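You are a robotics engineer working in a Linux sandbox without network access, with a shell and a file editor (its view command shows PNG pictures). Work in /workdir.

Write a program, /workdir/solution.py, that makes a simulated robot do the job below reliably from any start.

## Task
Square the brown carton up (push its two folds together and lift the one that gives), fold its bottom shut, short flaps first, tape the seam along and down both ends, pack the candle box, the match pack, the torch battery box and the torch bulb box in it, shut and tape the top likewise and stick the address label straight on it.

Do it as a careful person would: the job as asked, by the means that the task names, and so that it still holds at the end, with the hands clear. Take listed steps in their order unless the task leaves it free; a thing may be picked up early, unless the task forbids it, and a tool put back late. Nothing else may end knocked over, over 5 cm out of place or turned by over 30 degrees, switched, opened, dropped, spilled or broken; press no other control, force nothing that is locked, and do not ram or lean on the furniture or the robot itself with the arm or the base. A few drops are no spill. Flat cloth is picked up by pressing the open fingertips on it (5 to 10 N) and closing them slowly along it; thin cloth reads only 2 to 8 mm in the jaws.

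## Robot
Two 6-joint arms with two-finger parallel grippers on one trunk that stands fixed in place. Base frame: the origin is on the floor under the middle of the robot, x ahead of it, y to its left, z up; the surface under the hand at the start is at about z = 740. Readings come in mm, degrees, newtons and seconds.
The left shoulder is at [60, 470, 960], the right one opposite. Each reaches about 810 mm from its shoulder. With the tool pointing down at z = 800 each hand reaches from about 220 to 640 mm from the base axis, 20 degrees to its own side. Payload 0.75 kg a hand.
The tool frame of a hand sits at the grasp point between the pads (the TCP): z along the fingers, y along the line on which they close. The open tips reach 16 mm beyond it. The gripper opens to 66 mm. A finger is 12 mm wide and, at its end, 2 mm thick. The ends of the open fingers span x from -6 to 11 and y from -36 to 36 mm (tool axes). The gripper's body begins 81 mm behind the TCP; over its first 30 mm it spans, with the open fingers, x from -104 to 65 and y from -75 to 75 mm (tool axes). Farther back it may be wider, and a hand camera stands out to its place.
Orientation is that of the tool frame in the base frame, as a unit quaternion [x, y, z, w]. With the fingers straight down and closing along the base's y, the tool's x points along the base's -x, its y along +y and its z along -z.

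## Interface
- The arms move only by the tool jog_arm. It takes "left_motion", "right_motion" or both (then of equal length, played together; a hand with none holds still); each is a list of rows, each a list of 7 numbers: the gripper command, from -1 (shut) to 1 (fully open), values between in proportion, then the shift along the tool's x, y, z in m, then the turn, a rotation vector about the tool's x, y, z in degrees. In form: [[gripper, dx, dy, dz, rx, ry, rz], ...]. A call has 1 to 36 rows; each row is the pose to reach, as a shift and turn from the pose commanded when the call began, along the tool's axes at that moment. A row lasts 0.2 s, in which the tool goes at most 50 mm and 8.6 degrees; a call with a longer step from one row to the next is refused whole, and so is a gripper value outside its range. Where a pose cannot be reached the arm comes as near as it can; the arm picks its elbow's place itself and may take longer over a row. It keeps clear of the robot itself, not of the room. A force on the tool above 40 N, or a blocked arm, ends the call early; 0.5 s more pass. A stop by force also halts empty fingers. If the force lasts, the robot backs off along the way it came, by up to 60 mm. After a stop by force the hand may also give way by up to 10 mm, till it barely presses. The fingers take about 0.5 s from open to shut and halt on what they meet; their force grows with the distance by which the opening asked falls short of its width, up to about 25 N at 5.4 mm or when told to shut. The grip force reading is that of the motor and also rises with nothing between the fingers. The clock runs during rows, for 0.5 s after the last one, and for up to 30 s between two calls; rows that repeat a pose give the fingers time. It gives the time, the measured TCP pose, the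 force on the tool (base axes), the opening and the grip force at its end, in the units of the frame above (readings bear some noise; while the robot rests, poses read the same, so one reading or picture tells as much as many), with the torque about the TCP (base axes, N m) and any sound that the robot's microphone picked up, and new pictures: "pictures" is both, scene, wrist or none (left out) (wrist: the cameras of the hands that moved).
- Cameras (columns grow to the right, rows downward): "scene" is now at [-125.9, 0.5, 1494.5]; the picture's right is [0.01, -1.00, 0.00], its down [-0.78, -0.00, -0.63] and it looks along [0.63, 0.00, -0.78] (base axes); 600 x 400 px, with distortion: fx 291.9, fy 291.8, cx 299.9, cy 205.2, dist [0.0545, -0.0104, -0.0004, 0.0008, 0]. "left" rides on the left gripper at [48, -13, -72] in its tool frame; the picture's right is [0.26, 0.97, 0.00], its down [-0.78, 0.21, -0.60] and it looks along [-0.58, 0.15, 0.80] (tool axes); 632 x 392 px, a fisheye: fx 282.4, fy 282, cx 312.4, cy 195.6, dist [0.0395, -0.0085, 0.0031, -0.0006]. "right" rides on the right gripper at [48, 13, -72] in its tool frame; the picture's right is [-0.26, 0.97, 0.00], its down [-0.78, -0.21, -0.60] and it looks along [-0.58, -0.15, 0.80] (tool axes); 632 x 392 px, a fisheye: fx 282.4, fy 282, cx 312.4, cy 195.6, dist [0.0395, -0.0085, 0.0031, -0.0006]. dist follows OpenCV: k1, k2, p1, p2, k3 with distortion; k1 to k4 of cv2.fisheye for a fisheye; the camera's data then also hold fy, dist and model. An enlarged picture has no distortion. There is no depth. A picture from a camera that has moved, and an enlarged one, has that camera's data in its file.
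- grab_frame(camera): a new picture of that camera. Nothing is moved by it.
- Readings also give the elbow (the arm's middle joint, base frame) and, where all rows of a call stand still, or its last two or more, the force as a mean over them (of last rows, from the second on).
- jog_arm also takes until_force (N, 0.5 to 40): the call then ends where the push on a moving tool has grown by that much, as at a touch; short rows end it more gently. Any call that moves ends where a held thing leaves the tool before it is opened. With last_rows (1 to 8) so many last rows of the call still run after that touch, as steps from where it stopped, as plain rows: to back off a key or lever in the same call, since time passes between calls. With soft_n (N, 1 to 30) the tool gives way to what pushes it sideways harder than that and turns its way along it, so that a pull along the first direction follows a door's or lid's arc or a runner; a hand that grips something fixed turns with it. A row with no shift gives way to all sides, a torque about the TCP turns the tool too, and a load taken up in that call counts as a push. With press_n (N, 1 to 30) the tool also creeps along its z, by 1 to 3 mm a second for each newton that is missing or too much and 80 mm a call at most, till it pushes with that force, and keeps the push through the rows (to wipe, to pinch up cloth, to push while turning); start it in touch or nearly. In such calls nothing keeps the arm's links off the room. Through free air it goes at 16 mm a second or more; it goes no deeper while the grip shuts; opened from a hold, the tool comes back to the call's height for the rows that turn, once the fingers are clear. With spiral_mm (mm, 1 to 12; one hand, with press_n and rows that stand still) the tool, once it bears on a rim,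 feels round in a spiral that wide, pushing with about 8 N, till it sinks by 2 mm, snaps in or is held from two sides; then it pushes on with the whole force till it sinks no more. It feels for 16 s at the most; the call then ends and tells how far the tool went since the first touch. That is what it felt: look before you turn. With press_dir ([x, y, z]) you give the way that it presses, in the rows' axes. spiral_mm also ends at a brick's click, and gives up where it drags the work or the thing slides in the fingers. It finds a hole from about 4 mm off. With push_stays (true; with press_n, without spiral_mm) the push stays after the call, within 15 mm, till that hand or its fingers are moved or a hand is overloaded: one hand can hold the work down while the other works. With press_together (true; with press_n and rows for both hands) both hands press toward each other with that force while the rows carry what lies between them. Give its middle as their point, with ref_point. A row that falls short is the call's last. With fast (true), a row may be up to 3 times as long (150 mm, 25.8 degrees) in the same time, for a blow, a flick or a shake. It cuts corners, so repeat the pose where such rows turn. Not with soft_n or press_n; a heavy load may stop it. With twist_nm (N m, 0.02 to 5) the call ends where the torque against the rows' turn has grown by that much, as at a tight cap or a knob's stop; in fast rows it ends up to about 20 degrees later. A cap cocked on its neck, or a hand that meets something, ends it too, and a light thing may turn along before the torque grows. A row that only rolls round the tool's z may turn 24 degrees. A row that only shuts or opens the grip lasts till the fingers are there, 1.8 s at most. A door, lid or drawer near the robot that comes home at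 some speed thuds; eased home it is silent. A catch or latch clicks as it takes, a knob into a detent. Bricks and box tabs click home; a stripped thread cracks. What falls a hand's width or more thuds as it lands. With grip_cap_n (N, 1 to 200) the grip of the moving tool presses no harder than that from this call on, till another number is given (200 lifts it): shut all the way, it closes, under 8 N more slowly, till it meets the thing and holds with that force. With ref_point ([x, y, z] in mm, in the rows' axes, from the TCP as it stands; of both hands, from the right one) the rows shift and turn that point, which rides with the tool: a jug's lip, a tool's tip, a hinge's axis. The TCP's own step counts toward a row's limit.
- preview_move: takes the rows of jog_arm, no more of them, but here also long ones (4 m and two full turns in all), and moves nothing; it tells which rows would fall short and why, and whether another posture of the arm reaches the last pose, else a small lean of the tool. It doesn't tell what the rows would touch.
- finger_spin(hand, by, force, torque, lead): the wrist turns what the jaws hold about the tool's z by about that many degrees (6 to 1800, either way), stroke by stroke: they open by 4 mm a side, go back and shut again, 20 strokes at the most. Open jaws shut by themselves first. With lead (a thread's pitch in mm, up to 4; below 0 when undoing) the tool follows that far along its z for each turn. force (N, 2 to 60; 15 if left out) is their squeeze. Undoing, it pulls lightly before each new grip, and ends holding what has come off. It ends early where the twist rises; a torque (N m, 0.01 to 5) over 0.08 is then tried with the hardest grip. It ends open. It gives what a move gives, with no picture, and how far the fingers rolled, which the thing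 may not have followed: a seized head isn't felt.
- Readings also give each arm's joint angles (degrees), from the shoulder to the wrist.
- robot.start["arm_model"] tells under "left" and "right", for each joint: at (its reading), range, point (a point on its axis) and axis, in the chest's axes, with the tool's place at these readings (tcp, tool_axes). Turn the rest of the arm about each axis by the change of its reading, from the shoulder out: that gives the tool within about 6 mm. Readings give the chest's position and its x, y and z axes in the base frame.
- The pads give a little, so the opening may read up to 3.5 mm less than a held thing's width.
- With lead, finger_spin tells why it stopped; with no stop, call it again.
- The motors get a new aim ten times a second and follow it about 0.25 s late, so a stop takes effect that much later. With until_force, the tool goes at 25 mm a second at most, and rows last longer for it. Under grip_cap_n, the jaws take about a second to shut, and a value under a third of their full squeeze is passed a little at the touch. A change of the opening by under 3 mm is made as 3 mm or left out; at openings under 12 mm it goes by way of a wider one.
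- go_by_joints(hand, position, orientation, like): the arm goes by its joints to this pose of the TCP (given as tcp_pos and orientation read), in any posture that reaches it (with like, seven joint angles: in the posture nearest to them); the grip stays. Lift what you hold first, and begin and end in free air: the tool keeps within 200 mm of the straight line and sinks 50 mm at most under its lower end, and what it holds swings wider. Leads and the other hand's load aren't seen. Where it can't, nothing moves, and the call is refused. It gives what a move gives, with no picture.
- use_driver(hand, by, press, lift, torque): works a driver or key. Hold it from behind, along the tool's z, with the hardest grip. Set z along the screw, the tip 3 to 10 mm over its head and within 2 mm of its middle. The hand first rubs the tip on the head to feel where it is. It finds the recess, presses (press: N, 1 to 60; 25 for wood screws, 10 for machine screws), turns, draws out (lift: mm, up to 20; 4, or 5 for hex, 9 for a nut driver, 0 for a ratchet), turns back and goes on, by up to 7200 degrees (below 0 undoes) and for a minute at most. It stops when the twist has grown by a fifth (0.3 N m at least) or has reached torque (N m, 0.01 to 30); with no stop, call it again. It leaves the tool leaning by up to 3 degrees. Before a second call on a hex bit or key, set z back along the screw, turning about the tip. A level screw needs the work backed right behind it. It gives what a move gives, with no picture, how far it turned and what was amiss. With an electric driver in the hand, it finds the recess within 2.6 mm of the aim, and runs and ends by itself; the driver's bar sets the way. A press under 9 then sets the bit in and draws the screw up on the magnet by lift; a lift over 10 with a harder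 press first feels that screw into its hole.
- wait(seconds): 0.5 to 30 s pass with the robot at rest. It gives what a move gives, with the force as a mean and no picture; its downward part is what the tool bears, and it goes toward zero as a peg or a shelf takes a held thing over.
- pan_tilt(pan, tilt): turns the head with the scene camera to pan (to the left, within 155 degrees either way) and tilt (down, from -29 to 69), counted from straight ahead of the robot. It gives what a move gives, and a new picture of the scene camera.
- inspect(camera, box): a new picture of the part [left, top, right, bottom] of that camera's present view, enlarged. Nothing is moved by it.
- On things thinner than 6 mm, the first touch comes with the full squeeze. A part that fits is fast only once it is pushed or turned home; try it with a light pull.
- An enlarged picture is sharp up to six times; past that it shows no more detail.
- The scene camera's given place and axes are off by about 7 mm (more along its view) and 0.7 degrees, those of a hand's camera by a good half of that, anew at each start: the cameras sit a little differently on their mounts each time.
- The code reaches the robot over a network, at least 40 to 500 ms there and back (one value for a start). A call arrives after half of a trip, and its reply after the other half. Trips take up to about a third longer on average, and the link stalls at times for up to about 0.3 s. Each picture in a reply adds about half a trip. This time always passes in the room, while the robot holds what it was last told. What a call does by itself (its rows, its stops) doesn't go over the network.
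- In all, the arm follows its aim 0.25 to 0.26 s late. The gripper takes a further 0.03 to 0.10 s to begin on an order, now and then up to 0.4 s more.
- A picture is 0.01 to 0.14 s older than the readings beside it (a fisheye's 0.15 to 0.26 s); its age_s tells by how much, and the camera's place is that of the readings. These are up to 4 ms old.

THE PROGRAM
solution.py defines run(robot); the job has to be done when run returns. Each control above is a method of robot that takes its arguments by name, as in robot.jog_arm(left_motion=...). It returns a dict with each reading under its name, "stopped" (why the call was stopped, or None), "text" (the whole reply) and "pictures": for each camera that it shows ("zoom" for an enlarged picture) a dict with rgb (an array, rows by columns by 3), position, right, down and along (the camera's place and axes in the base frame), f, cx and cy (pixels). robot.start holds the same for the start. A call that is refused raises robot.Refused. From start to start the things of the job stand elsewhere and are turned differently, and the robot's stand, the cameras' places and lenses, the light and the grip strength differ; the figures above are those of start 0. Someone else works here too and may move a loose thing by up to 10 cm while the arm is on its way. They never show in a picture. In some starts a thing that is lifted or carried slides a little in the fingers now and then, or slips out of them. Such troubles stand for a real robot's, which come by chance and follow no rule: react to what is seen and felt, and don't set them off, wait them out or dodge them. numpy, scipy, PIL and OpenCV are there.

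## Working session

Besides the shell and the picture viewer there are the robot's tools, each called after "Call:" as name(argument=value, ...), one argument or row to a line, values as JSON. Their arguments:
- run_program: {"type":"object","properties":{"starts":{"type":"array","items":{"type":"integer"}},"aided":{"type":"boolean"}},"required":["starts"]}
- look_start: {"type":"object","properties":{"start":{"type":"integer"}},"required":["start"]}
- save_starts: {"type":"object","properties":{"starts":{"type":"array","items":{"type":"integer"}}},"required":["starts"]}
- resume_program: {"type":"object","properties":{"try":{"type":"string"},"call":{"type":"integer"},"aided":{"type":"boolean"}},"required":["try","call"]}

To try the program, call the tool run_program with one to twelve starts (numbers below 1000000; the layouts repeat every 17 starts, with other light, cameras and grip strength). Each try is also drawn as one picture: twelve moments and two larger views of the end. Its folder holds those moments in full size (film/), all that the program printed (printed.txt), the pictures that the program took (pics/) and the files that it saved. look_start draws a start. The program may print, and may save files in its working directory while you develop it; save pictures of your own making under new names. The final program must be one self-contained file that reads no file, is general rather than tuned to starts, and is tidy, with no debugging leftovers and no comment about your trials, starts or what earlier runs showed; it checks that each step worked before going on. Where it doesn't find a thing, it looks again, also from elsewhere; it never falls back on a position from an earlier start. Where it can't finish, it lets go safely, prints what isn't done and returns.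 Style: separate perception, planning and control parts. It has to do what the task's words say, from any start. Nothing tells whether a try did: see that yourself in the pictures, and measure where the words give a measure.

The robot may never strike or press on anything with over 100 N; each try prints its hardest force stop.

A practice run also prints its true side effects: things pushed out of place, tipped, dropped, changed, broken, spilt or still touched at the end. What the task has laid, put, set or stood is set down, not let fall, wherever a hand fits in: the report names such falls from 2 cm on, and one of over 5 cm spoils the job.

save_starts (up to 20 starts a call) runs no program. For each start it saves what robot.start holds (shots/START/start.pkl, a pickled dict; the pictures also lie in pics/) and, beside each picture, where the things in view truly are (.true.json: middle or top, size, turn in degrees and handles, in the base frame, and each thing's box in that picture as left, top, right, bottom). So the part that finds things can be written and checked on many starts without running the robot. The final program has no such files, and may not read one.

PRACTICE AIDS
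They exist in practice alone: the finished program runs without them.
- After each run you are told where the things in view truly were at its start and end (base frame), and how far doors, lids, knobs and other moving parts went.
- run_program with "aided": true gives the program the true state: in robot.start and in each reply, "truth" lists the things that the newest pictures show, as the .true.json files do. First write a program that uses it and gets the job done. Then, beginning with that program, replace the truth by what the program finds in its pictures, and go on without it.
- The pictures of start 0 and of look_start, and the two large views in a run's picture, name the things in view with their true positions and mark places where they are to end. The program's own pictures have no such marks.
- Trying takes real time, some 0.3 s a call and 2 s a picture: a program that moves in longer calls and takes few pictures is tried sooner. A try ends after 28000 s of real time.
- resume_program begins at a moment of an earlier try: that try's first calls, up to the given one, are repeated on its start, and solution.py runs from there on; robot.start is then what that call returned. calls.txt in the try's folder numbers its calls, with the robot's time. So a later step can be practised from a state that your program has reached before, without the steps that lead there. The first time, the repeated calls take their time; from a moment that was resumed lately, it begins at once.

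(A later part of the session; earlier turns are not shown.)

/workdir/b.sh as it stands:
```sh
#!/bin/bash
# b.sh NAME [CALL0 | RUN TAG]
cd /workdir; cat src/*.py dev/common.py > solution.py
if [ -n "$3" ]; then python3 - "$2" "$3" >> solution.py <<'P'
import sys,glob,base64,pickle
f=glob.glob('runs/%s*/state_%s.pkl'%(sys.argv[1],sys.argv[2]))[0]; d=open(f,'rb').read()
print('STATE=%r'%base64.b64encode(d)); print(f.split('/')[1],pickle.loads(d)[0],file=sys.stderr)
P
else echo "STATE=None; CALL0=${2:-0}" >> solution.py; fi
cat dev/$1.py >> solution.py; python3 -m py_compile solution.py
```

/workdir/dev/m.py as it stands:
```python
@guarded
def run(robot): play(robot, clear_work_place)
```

```bash
cd /workdir && ls && diff -r src keep/src123 | head -150
```

```text
__pycache__
all.sh
b.sh
boxset.pkl
dev
dry.py
dry_mocks.py
e.py
ex
f.sh
final.py
g.sh
k.py
keep
kin.py
lay.py
m.png
m0.png
m1.png
m2.png
mk.sh
mkset.py
mont.py
pics
plot.py
pv.py
rep.py
runs
s.sh
shots
sites.pkl
solution.py
src
st.py
start0
strip.py
sum.sh
t1.py
t10.py
t11.py
t12.py
t13.py
t14.py
t15.py
t16.py
t17.py
t18.py
t19.py
t2.py
t20.py
t21.py
t22.py
t23.py
t24.py
t25.py
t26.py
t27.py
t3.py
t30.py
t31.py
t32.py
t4.py
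t5.py
t6.py
t7.py
t8.py
t8.sh
t8b.sh
t9.py
tapes.py
v.sh
diff -r src/38_plan.py keep/src123/38_plan.py
28,30c28
<     for more reach it may be turned or canted against the box, which the closing jaws then set straight,
<     and for the utmost it leans far and grips short of the middle."""
<     LEANS, FAR_LEANS = (12, 0, 22, 32, 42), (46, 50)
---
>     for more reach it may be turned or canted against the box, which the closing jaws then set straight."""
34d31
<         self.short = 2.5 * max(0, lean - max(self.LEANS))
38c35
<         return by_tip(box.frame.at(0, -self.end * self.short, box.size[2] - 22 + self.short / 4), R, (2.5, 0, 14))
---
>         return by_tip(box.frame.at(0, 0, box.size[2] - 22), R, (2.5, 0, 14))
44c41
<         return abs(self.lean - 12) / 2 + abs(self.turn) + 2 * abs(self.cant) + self.roll / 30 + 7 * self.short
---
>         return abs(self.lean - 12) / 2 + abs(self.turn) + 2 * abs(self.cant) + self.roll / 30
50c47
<         return (all(freedom(self.side, shifted(pose, Z * up)) > -self.short / 3.6 for up in (0, 70))
---
>         return (all(freedom(self.side, shifted(pose, Z * up)) > 0 for up in (0, 70))
54,56c51,52
< def grasps(side, far=False):
<     leans, rolls = (Grasp.FAR_LEANS, (0,)) if far else (Grasp.LEANS, (0, 180))
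<     choices = product((1, -1), leans, rolls, (0, -11, 11, -22, 22, -32, 32), (0, -12, 12))
---
> def grasps(side):
>     choices = product((1, -1), (12, 0, 22, 32, 42), (0, 180), (0, -11, 11, -22, 22, -32, 32), (0, -12, 12))
62,63c58,59
<     for far, room in product((False, True), (10, 3)):
<         for grasp in grasps(side, far):
---
>     for room in (10, 3):
>         for grasp in grasps(side):
192c188
<         names = names or [name for name in self.boxes if not self.plan_relay(name) or self.plan_relay(name)[0].short]
---
>         names = names or [name for name in self.boxes if not self.plan_relay(name)]
diff -r src/39_boxes.py keep/src123/39_boxes.py
175,176c175,176
<     """Moves one of these boxes, if one can be moved; a grasp at the utmost reach is the last resort."""
<     site, plans = job.site, {}
---
>     """Moves one of these boxes, if one can be moved."""
>     site = job.site
178,180c178,179
<         plans[name] = site.plan_clearing(name)
<         if plans[name] and not plans[name][0].short:
<             return transfer(job, name, *plans[name])
---
>         if site.plan_clearing(name):
>             return transfer(job, name, *site.plan_clearing(name))
184,185d182
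<     for name in filter(plans.get, names):
<         return transfer(job, name, *plans[name])
```

```bash
cd /workdir && cat src/45_tape.py
```

```text
# --------------------------------------------------------------- steps: tape

HALF_SEAM = 118.                    # from the middle of the closed carton to the outside of an end wall
WALL_FORCE, TOP_FORCE = 5.5, 9      # N on the roller
UNWINDING = 2.5                     # N that draw the tape off its roll


class Taping:
    """Runs the gun in the right hand up the right end wall, along the seam and down the left end wall.

    The roller's place is (s, z): along the seam and above the top. The gun's slope is how far it
    leans, with its handle behind the roller (positive) or ahead of it."""

    def __init__(self, job):
        self.job, self.control, self.arm = job, job.control, job.control.right
        self.top, self.way = job.carton.at(0, 0, job.height + 2), -job.carton.e1
        self.across, self.aside, self.level, self.slope = np.cross(self.way, Z), 0., ROLLER, 40

    def pose(self, s, z, slope):
        nose = sin(slope) * self.way - cos(slope) * Z
        blade = -sin(slope) * Z - cos(slope) * self.way
        return self.job.hold.hand(self.top + s * self.way + z * Z + self.aside * self.across,
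                                  np.column_stack([nose, blade, np.cross(nose, blade)]))

    def hanging(self):
        """Beside the carton, high enough for the gun to be swung about."""
        return self.pose(-190, TABLE + BOTTOM_UP + 50 - self.top[2], 10)

    def place(self):
        d = self.arm.point(self.job.hold.roller) - self.top
        return d @ self.way, d[2]

    def roll(self, s, z, slope, force):
        """Moves the roller to a place while it pushes; returns where it got to."""
        self.arm.push, self.slope = (force, self.job.hold.roller), slope
        cut = self.control.move({self.arm: [self.pose(s, z, slope)]}, speed=4, turn=2.5, free=False)
        log('   roll %.0f %.0f %.0f' % (s, z, slope), '-> %.1f %.1f y %.1f' % (*self.place(), (self.arm.point(self.job.hold.roller) - self.top) @ np.cross(self.way, Z)), ii(self.arm.force), 'w %.1f' % self.arm.width)
        if cut or not holds_gun(self.arm):
            raise Failed(f'the tape gun was stopped or lost: {cut}')
        self.aside -= .5 * (self.arm.point(self.job.hold.roller) - self.top) @ self.across
        return self.place()

    def up_right_wall(self, slope=40):
        wall = -HALF_SEAM - ROLLER
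        self.control.reach({self.arm: [self.pose(wall - 32, 10, slope)]}, speed=12, turn=4)
        self.job.see_hold()
        self.control.reach({self.arm: [self.pose(wall - 32, 0, slope), self.pose(wall - 27, -72, slope)]}, speed=12, turn=4)
        self.control.reach({self.arm: [self.pose(wall - 18, -72, slope)]}, speed=5)
        if not self.control.creep(self.arm, self.way, 40, self.job.hold.roller):
            raise Failed('the roller did not meet the right wall')
        wall = touch = self.place()[0]
        for height in (-72, -69, -57, -44, -30, -16):
            s, z = self.roll(wall, height, slope, WALL_FORCE * self.way)
            wall = max(wall, s - 4)
            if s > touch + 22:
                raise Failed('the carton gave way to the roller')
        pressed, height = s, -10
        while s < pressed + 7:
            height += 3
            s, z = self.roll(wall, height, slope, WALL_FORCE * self.way)
            if height > 30:
                raise Failed('the roller did not get over the top edge')
        self.onto_top(pressed + 22, z)

    def onto_top(self, start, z):
        """The push turns from the wall to the top; what is left of it keeps the roller from dropping back."""
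        ahead, self.aside = -5, self.aside / 2
        for slope, force in ((40, 1), (32, 2.5), (20, 4.5), (6, 7)):
            s, z = self.roll(start + ahead, z, slope, UNWINDING * self.way - force * Z)
            ahead = np.clip(ahead + .7 * (start - s), -10, 14)
        if s < start - 12:
            raise Failed('the roller dropped back off the top')
        self.level = z

    def along_top(self, end, start_slope, end_slope):
        start = self.place()[0]
        count = int((end - start) / 20) + 1
        for k in np.arange(1, count + 1) / count:
            slope = start_slope + (end_slope - start_slope) * k
            _, z = self.roll(start + (end - start) * k, self.level, slope, -TOP_FORCE * Z)
            if abs(z - self.level) > 12:
                raise Failed('the roller left the top')

    def down_left_wall(self):
        """The blade would catch the edge, so the gun swings round it in the air. Raising the handle cuts the tape."""
        s, z = self.place()
        self.aside = 0.
        clear = HALF_SEAM + ROLLER + 23
        self.control.go({self.arm: [self.pose(s + 8, z + 18, -10), self.pose(clear - 15, z + 22, -45),
                                    self.pose(clear, z + 10, -70)]}, speed=10, turn=4)
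        self.control.reach({self.arm: [self.pose(clear, z - 20, -70)]}, speed=8)
        if not self.control.creep(self.arm, -self.way, 45, self.job.hold.roller):
            raise Failed('the roller did not meet the left wall')
        wall, level = self.place()[0], z
        for depth, slope in ((20, -70), (24, -70), (40, -70), (55, -67), (68, -63), (80, -58), (80, -49), (80, -40)):
            s, z = self.roll(wall, level - depth, slope, -(WALL_FORCE if slope < -60 else 4) * self.way)
            if s < wall - 20:
                raise Failed('the carton gave way to the roller')

    def lift(self):
        """Takes the gun off a wall or the top."""
        (s, z), self.aside = self.place(), 0.
        s += 40 * np.sign(s) * (z < 5)
        slope = -50 if s > HALF_SEAM else self.slope
        self.control.move({self.arm: [self.pose(s, z + 2, slope), self.pose(s, max(z, 50), slope)]}, speed=10)

    def go_back(self):
        s = self.place()[0]
        self.control.move({self.arm: [self.pose(min(s, 100), 90, -20 * (s > 0)), self.pose(-150, 110, 0), self.hanging()]},
                          speed=15, turn=4)
```

```bash
cd /workdir && cat src/50_gun.py && cat src/60_run.py && cat s.sh all.sh
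```

```text
def gun_grasp(gun, hold):
    """The right hand on the lying gun, turned a little where its wrist would come to its end."""
    poses = [hold.on_table(gun)]
    poses += [turned(poses[0], poses[0][0], rot(Z, turn)) for turn in (2, -2, 4, -4, 6, -6, 8, -8, 11, -11)]
    return max(poses, key=lambda pose: min(4, *(margin(postures('right', shifted(pose, Z * up))[0]) for up in (0, 55))))


def over_gun(pose):
    """Joint angles from just above the lying gun to high above it; the wrist never stretches out between them."""
    low, high, hanging = (postures('right', pose)[0] for pose in (shifted(pose, Z * 55), shifted(pose, Z * 280), PARKED['right']))
    return low, np.r_[high[:3], low[3:] + .3 * (hanging - low)[3:]]


def gun_place(job):
    return Frame(job.gun_home.centre + job.gun_aside, job.gun_home.yaw)


def holds_gun(arm):
    return arm.grip == -1 and 17 < arm.width < 28


def grip_gun(job):
    """Closes the right jaws on the gun's handle unless it has been moved meanwhile; returns whether they hold it."""
    control, arm, before = job.control, job.control.right, job.gun
    job.hold = GunHold()
    pose = gun_grasp(before, job.hold)
    low, high = over_gun(pose)
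    way = arm.by_joints(low) if abs(arm.q - low).max() < 30 else arm.by_joints(high, low)
    control.go({arm: [(*pose, .5) for pose in way]}, speed=30, turn=8)
    job.gun = job.see(GunModel(), before, [control.left])
    if not job.gun.is_near(before, 12, 8):
        job.gun_home = Frame(job.gun.centre - job.gun_aside, job.gun.yaw)
        return False
    if control.is_parked(arm):
        return False
    pose = job.hold.on_table(job.gun)[0], pose[1]
    control.reach({arm: [shifted(pose, Z * 45)]}, within=1.5, speed=15); log(arm.q)
    if not control.move({arm: [pose]}, speed=8, free=False) and arm.error()[2] < 6:
        control.grip(arm, -1, 5, grip_cap_n=FULL_GRIP); arms('gun', arm)
    if not holds_gun(arm):
        release_gun(job)
    return holds_gun(arm)


def release_gun(job):
    job.control.grip(job.control.right, .6)
    job.control.lift_off(job.control.right, Z * 55)


def drag_fallen_gun(job):
    """Slides the gun towards its place by any grasp of its handle; returns whether the hand got there."""
    control, arm = job.control, job.control.right
    way = plan_gun_slide(job.gun, gun_place(job), [Block(job.carton, (240, 170, job.height + 20))]); log('gun way', len(way))
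    if len(way) < 2:
        return False
    job.gun, pose = way[-1][0], way[0][1]
    control.travel(arm, shifted(pose, Z * 70), 980, .6)
    control.reach({arm: [shifted(pose, Z * 45)]}, within=1.5, speed=15)
    arrived = not control.move({arm: [pose]}, speed=3, free=False) and arm.error()[2] < 6
    if arrived:
        control.grip(arm, -1, 5, grip_cap_n=FULL_GRIP); arms('fallen gun', arm); log(arm.q)
    if holds_gun(arm):
        control.move({arm: [pose for _, pose in way]}, speed=8, turn=3, free=False, pause=2); arms('slid', arm)
    release_gun(job)
    control.park(arm)
    return arrived


def recover_gun(job):
    """Brings the gun back to about its place after it has left the fingers."""
    job.control.grip(job.control.right, .6)
    job.control.park(job.control.right)
    with suppress(Failed):
        for _ in range(6):
            if not job.see_fallen_gun():
                break
            if job.gun.is_near(gun_place(job), 30, 15):
                return
            if not drag_fallen_gun(job):
                break
    raise GunLost('the tape gun has fallen upside down or out of reach')


def take_gun(job):
    control, arm = job.control, job.control.right
    for _ in range(5):
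        if grip_gun(job):
            _, high = over_gun(arm.goal)
            control.shift(arm, Z * 55, speed=10)
            if holds_gun(arm):
                control.move({arm: arm.by_joints(high, postures('right', Taping(job).hanging())[0])}, speed=20, turn=5); arms('gun', arm); log(arm.q)
            if holds_gun(arm):
                return
            recover_gun(job)
    raise Failed('the tape gun could not be picked up')


def slide_gun(job, within):
    """Slides the lying gun to its place unless it is within so many mm of it, and parks the hand."""
    control, arm = job.control, job.control.right
    for _ in range(5):
        place = gun_place(job)
        if job.gun.is_near(place, within, 21):
            return control.park(arm)
        if grip_gun(job):
            control.move({arm: [shifted(gun_grasp(place, job.hold), Z * 2)]}, speed=5, turn=2, free=False, pause=2)
            release_gun(job)
            job.gun = job.see(GunModel(), place, [control.left])
    raise Failed('the tape gun did not get to its place')


def make_room_for_blank(job):
    """Slides the gun aside, until it has been used for the last time, if the right hand would meet it at the fold."""
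    if room_at_fold(job.site.blank_place(job.carton, job.gun), job.gun) < 12:
        job.gun_aside = Y * min(-40, -630 - job.gun_home.centre[1])
        slide_gun(job, 18)


def lay_gun(job):
    """Lays the gun down where it was taken from."""
    control, arm = job.control, job.control.right
    if not job.site.boxes:
        job.gun_aside = np.zeros(3)
    pose = gun_grasp(gun_place(job), GunHold(*job.hold.values[:2]))
    low, high = over_gun(pose)
    if holds_gun(arm):
        control.move({arm: arm.by_joints(high, low)}, speed=20, turn=5)
    if holds_gun(arm):
        control.move({arm: [shifted(pose, Z * 2)]}, speed=5, free=False, pause=2); arms('laid', arm)
        release_gun(job)
        job.gun = job.see(GunModel(), gun_place(job), [control.left])
        return slide_gun(job, 30)
    try:
        recover_gun(job)
    except GunLost as trouble:
        if job.site.boxes:      # it is needed once more
            raise
        print(f'The tool is not put back because {trouble}.')


def lay_strip(job):
    """The left fingers hold both long flaps down, and make way once the tape holds them."""
    control, left = job.control, job.control.left
    if not job.taped and not left.push:
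        raise Failed('the long flaps have come open')
    if not holds_gun(control.right):
        take_gun(job)
    if job.taped:
        carton = job.see_standing(held=True)
        hold_down(job, by_tip(carton.at(-55, 0, job.height + 2), tilt(carton.yaw - 20, 52)), 14)
    job.see_standing(held=True)
    taping = Taping(job)
    control.lean(left, 18)
    try:
        taping.up_right_wall(); peek(taping.top, 60)
        taping.along_top(min(-25, (left.point() - taping.top) @ taping.way - 80), 6, 0); peek(taping.top, 60)
        job.taped = True
        control.lift_off(left, Z * 50 + taping.way * 30)
        beside = holding_down(job, 5, 54, -47)
        control.go({left: [(*pose, -1) for pose in left.swing(shifted(beside, vec(-5, 130, 50)))]})
        taping.along_top(40, 0, -5)
        hold_down(job, beside, 16)
        taping.along_top(100, -5, -10); peek(taping.top, 60)
        taping.down_left_wall(); peek(taping.top, 60)
    finally:
        taping.lift()
        if job.taped:
            let_go(job)
        taping.go_back()
    job.see_standing(held=True)
    bare = job.bare_share()
    job.taped = bare < .9
    if bare > .06 or job.bare_share('left') > .3:
        raise Failed('the tape has gaps')


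def check_right_wall(job):
    control, arm, R = job.control, job.control.right, tilt(job.carton.yaw + 170, 20)
    pose = by_tip(job.carton.at(HALF_LONG, 0, job.height - 25), R, HAND_CAMERA + 220 * HAND_CAMERA_AXIS)
    control.travel(arm, pose, TABLE + job.height + 120, 1)
    bare = job.bare_share('right')
    control.park(arm)
    if bare > .3:
        raise Failed('the tape does not go down the right wall')


def shut_and_tape(job):
    if not job.taped:
        close_long_flaps(job); mark('close_long_flaps' + ('' if job.site.boxes else '2'), job)
    try:
        attempt(job, lay_strip, withdraw=False)
    finally:
        lay_gun(job)
    check_right_wall(job)


# ------------------------------------------------------------- the whole job

def retreat(control):
    """Both hands let go and get out of the way."""
    for arm in (control.left, control.right):
        if control.is_parked(arm):
            continue
        control.grip(arm, min(1, (arm.width + 20) / 33 - 1))
        control.move({arm: [arm.moved(Z * 60 - arm.pose[1][:, 2] * 30)]}, speed=12)
        control.move({arm: arm.way_over(PARKED[arm.side], 1060)}, speed=35, turn=8)
        if not control.is_parked(arm):
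            control.unwind(arm, PARKED[arm.side])


def attempt(job, step, tries=3, withdraw=True):
    """Does a step; after a mishap the hands withdraw and it goes on from how the carton is then found."""
    for left_over in reversed(range(tries)):
        try:
            return step(job)
        except (Failed, job.control.robot.Refused) as trouble:
            oops()
            if not left_over or isinstance(trouble, GunLost):
                raise
            print(f'Trying the step {step.__name__} again because {trouble}.')
        if withdraw:
            retreat(job.control)
        if withdraw and job.height:
            job.see_standing(**{side: min(job.flaps[side], SPRUNG_BACK) for side in ('near', 'far') if not job.taped})


PARTS = {'squaring the carton up': (clear_work_place, square_up, stand_up),
         'shutting and taping its bottom': (lock_tube, fold_short_flaps, shut_and_tape),
         'packing the boxes': (lay_over, stand_up, flare, pack),
         'shutting and taping its top': (fold_short_flaps, shut_and_tape),
         'sticking the label on': (stick_label, smooth_label, check_label)}


def run(robot):
    control, to_do = Control(robot), list(PARTS)
    try:
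        job = Job(control)
        for part, steps in PARTS.items():
            for step in steps:
                attempt(job, step)
            to_do.remove(part)
        print('The carton is packed, taped and labelled.')
    except (Failed, robot.Refused) as trouble:
        print(f'Stopped because {trouble}. Not done: {"; ".join(to_do)}.')
    finally:
        with suppress(Failed, robot.Refused):
            retreat(control)
#!/bin/bash
# s.sh "step,step" [RUN TAG]
cd /workdir; printf '@guarded\ndef run(robot): play(robot, %s)\n' "$1" > dev/m.py; ./b.sh m $2 $3
#!/bin/bash
cd /workdir; ./s.sh "*sum(PARTS.values(), ())"
```

```bash
cd /workdir && cat src/20_control.py && cat runs/123_start78/printed.txt runs/123_start75/printed.txt runs/123_start71/printed.txt
```

```text
# ------------------------------------------------------------------- control

ROWS_PER_CALL, ROW_MM, ROW_DEGREES = 36, 48, 8.3
BOX_GRIP, FULL_GRIP = 14, 200   # N
JOINT_FRICTION = 5              # N that the force reading shows while a hand sinks through free air
OUT_OF_REACH = 'out of reach'
PARKED = {'left': (vec(340, 400, 1040), tilt(-20, 25)), 'right': (vec(340, -520, 1040), tilt(10, 25))}


def blend(a, b, share):
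    """The pose a share of the way from a to b."""
    turn = Rotation.from_rotvec(rotvec(a[1].T @ b[1]) * share, degrees=True).as_matrix()
    return a[0] + (b[0] - a[0]) * share, a[1] @ turn


def steps_between(a, b, mm, degrees):
    return max(1, int(np.ceil(max(np.linalg.norm(b[0] - a[0]) / mm,
                                  np.linalg.norm(rotvec(a[1].T @ b[1])) / degrees) - 1e-6)))


class Arm:
    """One arm: where it is read to be (reading) and truly is (pose), where it is meant to be (goal)
    and what it was last told (order)."""

    def __init__(self, side, reply):
        self.side = side
        self.offsets = np.zeros(6)      # true joint angles less their readings
        self.read(reply)
        self.sliding, self.trim = np.zeros(6), np.zeros(6)
        self.goal = self.pose
        self.order = forward(side, self.q + trailing(self.q, self.sliding))
        self.grip = 1. if self.width > 60 else -1.
        self.push = None        # (force, point of the tool) to keep up while moving in contact
        self.lead = np.zeros(3)     # how far the goal is put ahead to make up for a load

    def read(self, reply):
        get = lambda name: np.array(reply[f'{self.side}_{name}'], float)
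        self.reading = get('tcp_pos'), Rotation.from_quat(get('orientation')).as_matrix()
        self.q = inverse(self.side, self.reading, np.delete(get('joint angles'), 2)) + self.offsets
        self.pose = forward(self.side, self.q)
        self.force, self.width = get('force'), float(get('width'))

    def correct(self, offsets):
        self.offsets, self.q = offsets, self.q - self.offsets + offsets
        self.goal = self.pose = forward(self.side, self.q)

    def point(self, offset=TIP):
        """Where the fingertips, or another point of the tool, are."""
        return self.pose[0] + self.pose[1] @ offset

    def error(self):
        return self.pose[0] - self.goal[0]

    def orders(self, poses):
        """Commands that make the joints, which trail them, pass through these poses."""
        q, result = inverse(self.side, self.goal, self.q), []
        for pose in poses:
            before, q = q, inverse(self.side, pose, q)
            self.sliding = np.clip(self.sliding + (q - before) / .15, -1, 1)
            led = q - self.offsets + trailing(q, self.sliding) + self.trim
            if self.push:
                led += giving(self.side, q, *self.push)
            result.append(forward(self.side, np.clip(led, LOWEST - 2, HIGHEST)))
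        return result

    def learn(self):
        """After a move through free air: takes what is left of the error into the trim."""
        miss = inverse(self.side, self.goal, self.q) - self.q
        if abs(self.q[4]) < 15:
            miss[[3, 5]] = 0
        self.trim = np.clip(self.trim + .6 * miss, -1.5, 1.5)

    def rest(self):
        """The robot has made the measured pose its command."""
        self.goal, self.order = self.pose, self.reading
        self.sliding = np.zeros(6)

    def swing(self, pose, start=None, count=12):
        """Poses along a straight line to a pose, with the wrist joints turning evenly."""
        q0 = self.q if start is None else start
        q1, p0 = posture(self.side, pose), forward(self.side, q0)[0]
        shares = np.linspace(0, 1, count + 1)[1:]
        if min(q0[4], q1[4]) < 20:      # the wrist must pass exactly through its straight posture
            return [with_wrist(self.side, p0 + (pose[0] - p0) * k, q0 + (q1 - q0) * k) for k in shares]
        return [(p0 + (pose[0] - p0) * k, forward(self.side, q0 + (q1 - q0) * k)[1]) for k in shares]

    def by_joints(self, *postures):
        """Poses on the way through these joint angles."""
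        return [forward(self.side, a + (b - a) * k) for a, b in zip((self.q, *postures), postures)
                for k in np.linspace(0, 1, int(abs(b - a).max() / 5) + 2)[1:]]

    def moved(self, by):
        """The present pose shifted. A wrist that would whirl or come to its end to keep the tool's axes is kept stiff."""
        pose = shifted(self.pose, by)
        q = inverse(self.side, pose, self.q)
        if abs(self.q[4]) > 20 and q[4] * self.q[4] > 0 and abs(q[[3, 5]]).max() < max(168, *abs(self.q[[3, 5]])):
            return pose
        return with_wrist(self.side, pose[0], self.q)

    def way_over(self, pose, height):
        """Poses that rise to a height and swing to above a pose."""
        up = raised(self.side, self.moved(Z * max(0, height - self.pose[0][2])), height)
        return [up, *self.swing(raised(self.side, pose, height), inverse(self.side, up, self.q))]


class Control:
    """Moves both arms along paths. A waypoint is (position, axes) or (position, axes, grip)."""

    def __init__(self, robot):
        self.robot, self.restoring = robot, False
        self.left, self.right = Arm('left', robot.start), Arm('right', robot.start)

    def other(self, arm):
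        return self.right if arm is self.left else self.left

    def call(self, name, **arguments):
        reply = getattr(self.robot, name)(**arguments)
        self.left.read(reply)
        self.right.read(reply)
        return reply

    def send(self, rows, **options):
        """Sends commanded poses, {arm: [(position, axes, grip)]}; returns why they were cut short, or None."""
        count = len(next(iter(rows.values())))
        for first in range(0, count, ROWS_PER_CALL):
            motions = {}
            for arm, poses in rows.items():
                p0, R0 = arm.order
                motions[arm.side + '_motion'] = [
                    [float(x) for x in (grip, *(R0.T @ (p - p0) / 1000), *rotvec(R0.T @ R))]
                    for p, R, grip in poses[first:first + ROWS_PER_CALL]]
            reply = self.call('jog_arm', **motions, pictures='none', **options)
            for arm, poses in rows.items():
                *arm.order, arm.grip = poses[first:first + ROWS_PER_CALL][-1]
            cut = reply['stopped'] or (OUT_OF_REACH if 'short by' in reply['text'] else None)
            if cut or 'press_n' in options:
                for arm in rows:
                    arm.rest()
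            if reply['stopped'] and len(rows) == 1:
                self.restore(self.other(*rows))
            if cut:
                return cut
        return None

    def restore(self, arm):
        """A stop also makes the idle arm's measured pose its command; it is given back its own, and so its push."""
        order, arm.order = (*arm.order, arm.grip), arm.reading
        if not self.restoring:
            self.restoring = True
            try:
                self.send(self.sample({arm: [order]}, {arm: arm.order}, ROW_MM, ROW_DEGREES))
            finally:
                self.restoring = False

    @staticmethod
    def sample(paths, starts, mm, degrees):
        """Divides paths of equally many waypoints into steps that the arms take together."""
        result, now = {arm: [] for arm in paths}, {arm: (*starts[arm], arm.grip) for arm in paths}
        for waypoints in zip(*paths.values()):
            count = max(steps_between(now[arm], to, mm, degrees) for arm, to in zip(paths, waypoints))
            for arm, to in zip(paths, waypoints):
                grip = to[2] if len(to) > 2 else now[arm][2]
                result[arm] += [(*blend(now[arm], to, (k + 1) / count), grip) for k in range(count)]
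                now[arm] = (to[0], to[1], grip)
        return result

    def move(self, paths, speed=25, turn=6, free=True, pause=0, **options):
        """Follows {arm: waypoints} at so many mm and degrees a row. In free air (free) the arms' trim
        is learnt; otherwise it is kept, and a goal inside a thing presses on it like a spring."""
        if free:
            for arm in paths:
                arm.goal, arm.push, arm.lead = arm.pose, None, np.zeros(3)
        wanted = self.sample(paths, {arm: arm.goal for arm in paths}, speed, turn)
        orders = {arm: [(*order, step[2]) for order, step in zip(arm.orders(steps), steps)]
                  for arm, steps in wanted.items()}
        rows = self.sample(orders, {arm: arm.order for arm in paths}, ROW_MM, ROW_DEGREES)
        for arm, steps in wanted.items():
            arm.goal = steps[-1][:2]
        cut = self.send({arm: poses + poses[-1:] * pause for arm, poses in rows.items()}, **options)
        if cut and 'left the tool' in cut and not any(f'{arm.side} hand' in cut for arm in paths):
            arm, steps = next(iter(wanted.items()))     # only a flap has stirred in the idle hand
            done = np.argmin([np.linalg.norm(step[0] - arm.pose[0]) for step in steps])
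            return self.move({arm: steps[done:] for arm, steps in wanted.items()}, speed, turn, free, pause, **options)
        if free and not cut:
            for arm in paths:
                arm.learn()
        return cut

    def approach(self, paths, within=2.5, **options):
        """Moves through free air and corrects until the arms are at the last waypoints; returns whether they came near."""
        for round_ in range(4):
            cut = self.move(paths, **options)
            paths = {arm: path[-1:] for arm, path in paths.items()}
            miss = max(np.linalg.norm(arm.pose[0] - path[0][0]) for arm, path in paths.items())
            if cut or miss < within or (round_ == 0 and miss > 35):
                break
        return miss < within + 12

    def reach(self, paths, **options):
        if not self.approach(paths, **options):
            raise Failed('an arm did not get to its place')

    def go(self, paths, **options):
        """A move that must not be cut short."""
        cut = self.move(paths, **options)
        if cut:
            raise Failed(f'a move was cut short: {cut}')

    def travel(self, arm, pose, height, grip=None):
        """Rises to a height, swings over and comes down to a pose, unless the hand is about there."""
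        grip = arm.grip if grip is None else grip
        if steps_between(arm.pose, pose, 25, 15) == 1:
            self.go({arm: [(*pose[:2], grip)]})
            return
        up, *over = arm.way_over(pose, height)
        cut = self.move({arm: [up, *[(*step, grip) for step in over], pose[:2]]}, speed=35, turn=8)
        if cut == OUT_OF_REACH:     # as when the wrist has lagged near its straight posture
            cut = self.move({arm: [(*step[:2], grip) for step in (*arm.swing(over[-1]), pose)]})
        if cut:
            raise Failed(f'a move was cut short: {cut}')
        if abs(arm.trim[:3]).max() > .7:
            self.settle(arm)

    @staticmethod
    def is_parked(arm):
        return np.linalg.norm(arm.pose[0] - PARKED[arm.side][0]) < 30

    def park(self, *arms, height=1040):
        """Takes hands out of the way and out of the head camera's view."""
        for arm in arms:
            if not self.is_parked(arm):
                self.travel(arm, PARKED[arm.side], height)

    def lift_off(self, arm, by):
        """Ends a push and withdraws."""
        self.go({arm: [arm.moved(by)]}, speed=15)

    def track(self, poses, staying=None, **options):
        """Moves {arm: pose} against a load, leading each arm by what it has lagged so far; another may renew its push."""
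        paths = {staying: [staying.goal]} if staying else {}
        for arm, pose in poses.items():
            arm.lead = np.clip(.4 * arm.lead - .6 * arm.error(), -14, 14)
            paths[arm] = [shifted(pose, arm.lead)]
        self.go(paths, free=False, **options)

    def shift(self, arm, by, **options):
        return self.move({arm: [shifted(arm.goal, by)]}, **options)

    def grip(self, arm, value, rows=3, **options):
        for _ in range(3):
            if not self.send({arm: [(*arm.order, value)] * rows}, **options):
                break

    def press(self, arm, force, limit=30):
        """Lowers the fingertips in small steps until they bear on something, and leans on it with this force."""
        unloaded, lag = max(arm.force[2], JOINT_FRICTION), 0
        for _ in range(limit // 2 + 4):
            before = arm.point()[2]
            self.go({arm: [shifted(arm.goal, Z * -2)]}, free=False)
            lag = max(0, lag + 1.75 - max(0, before - arm.point()[2]))
            if lag > 6 or arm.force[2] > unloaded + 6:
                log('      press', _, '%.1f' % lag, ii(arm.point()), ii(arm.error()), ii(arm.force))
                arm.goal = arm.pose
                return self.lean(arm, force)
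        raise Failed(f'the {arm.side} fingers met nothing to press on')

    def lean(self, arm, force):
        arm.push = -force * Z, TIP
        self.go({arm: [arm.goal]}, free=False); arms('lean %d' % force, arm)

    def settle(self, arm):
        """In free air: renews the robot's command, which a press of its own or a row that falls short leaves unknown."""
        order = forward(arm.side, inverse(arm.side, arm.goal, arm.q) - arm.offsets + trailing(arm.q, arm.sliding)); log('  settle', arm.side, ii(arm.trim * 10))
        with suppress(self.robot.Refused):
            self.by_joints(arm, order, arm.q)

    def unwind(self, arm, pose):
        """In free air: takes an arm that has run into a joint's end to a pose in its usual posture."""
        self.by_joints(arm, pose, posture(arm.side, pose))

    def by_joints(self, arm, pose, like):
        self.call('go_by_joints', hand=arm.side, position=pose[0].tolist(),
                  orientation=Rotation.from_matrix(pose[1]).as_quat().tolist(), like=np.insert(like, 2, 0).tolist())
        arm.order, arm.goal, arm.trim = pose, arm.pose, np.zeros(6)

    def pinch(self, arm):
        """Shuts the jaws; returns whether they hold card."""
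        self.grip(arm, -1, 5, grip_cap_n=FULL_GRIP); arms('pinch', arm)
        return 1 < arm.width < 9

    def creep(self, arm, direction, limit, offset=TIP, step=3, stall=4.5):
        """Steps along a direction until a point of the tool lags its goal; returns whether it did."""
        lag, before = 0, arm.point(offset) @ direction
        for _ in range(int((limit + stall) / step) + 1):
            if self.shift(arm, direction * step, free=False):
                return True
            now = arm.point(offset) @ direction
            lag, before = max(0, lag + .87 * step - (now - before)), now
            if lag > stall:
                return True
        return False

Trying the step lay_strip again because the tape has gaps.
Trying the step lay_strip again because the tape has gaps.
The carton is packed, taped and labelled.
Trying the step lay_strip again because the tape has gaps.
The carton is packed, taped and labelled.
Trying the step shut_and_tape again because a move was cut short: stopped in row 11 (left hand): the held thing left the tool; the commanded pose is now the measured one.
The carton is packed, taped and labelled.
```

```bash
cd /workdir && ./s.sh "clear_work_place, square_up, stand_up, lock_tube, fold_short_flaps, shut_and_tape" && tail -5 solution.py
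```

```text
    c.go({arm: [p, tp, shifted(tp, Z * -35)]}, speed=10); c.grip(arm, 1); c.lift_off(arm, arm.pose[1][:, 2] * -40 + Z * 10); c.lift_off(arm, Z * 80); c.park(arm)
    job.see_box(name); log('TUMBLED', name, site.boxes[name].size)
STATE=None; CALL0=0
@guarded
def run(robot): play(robot, clear_work_place, square_up, stand_up, lock_tube, fold_short_flaps, shut_and_tape)
```

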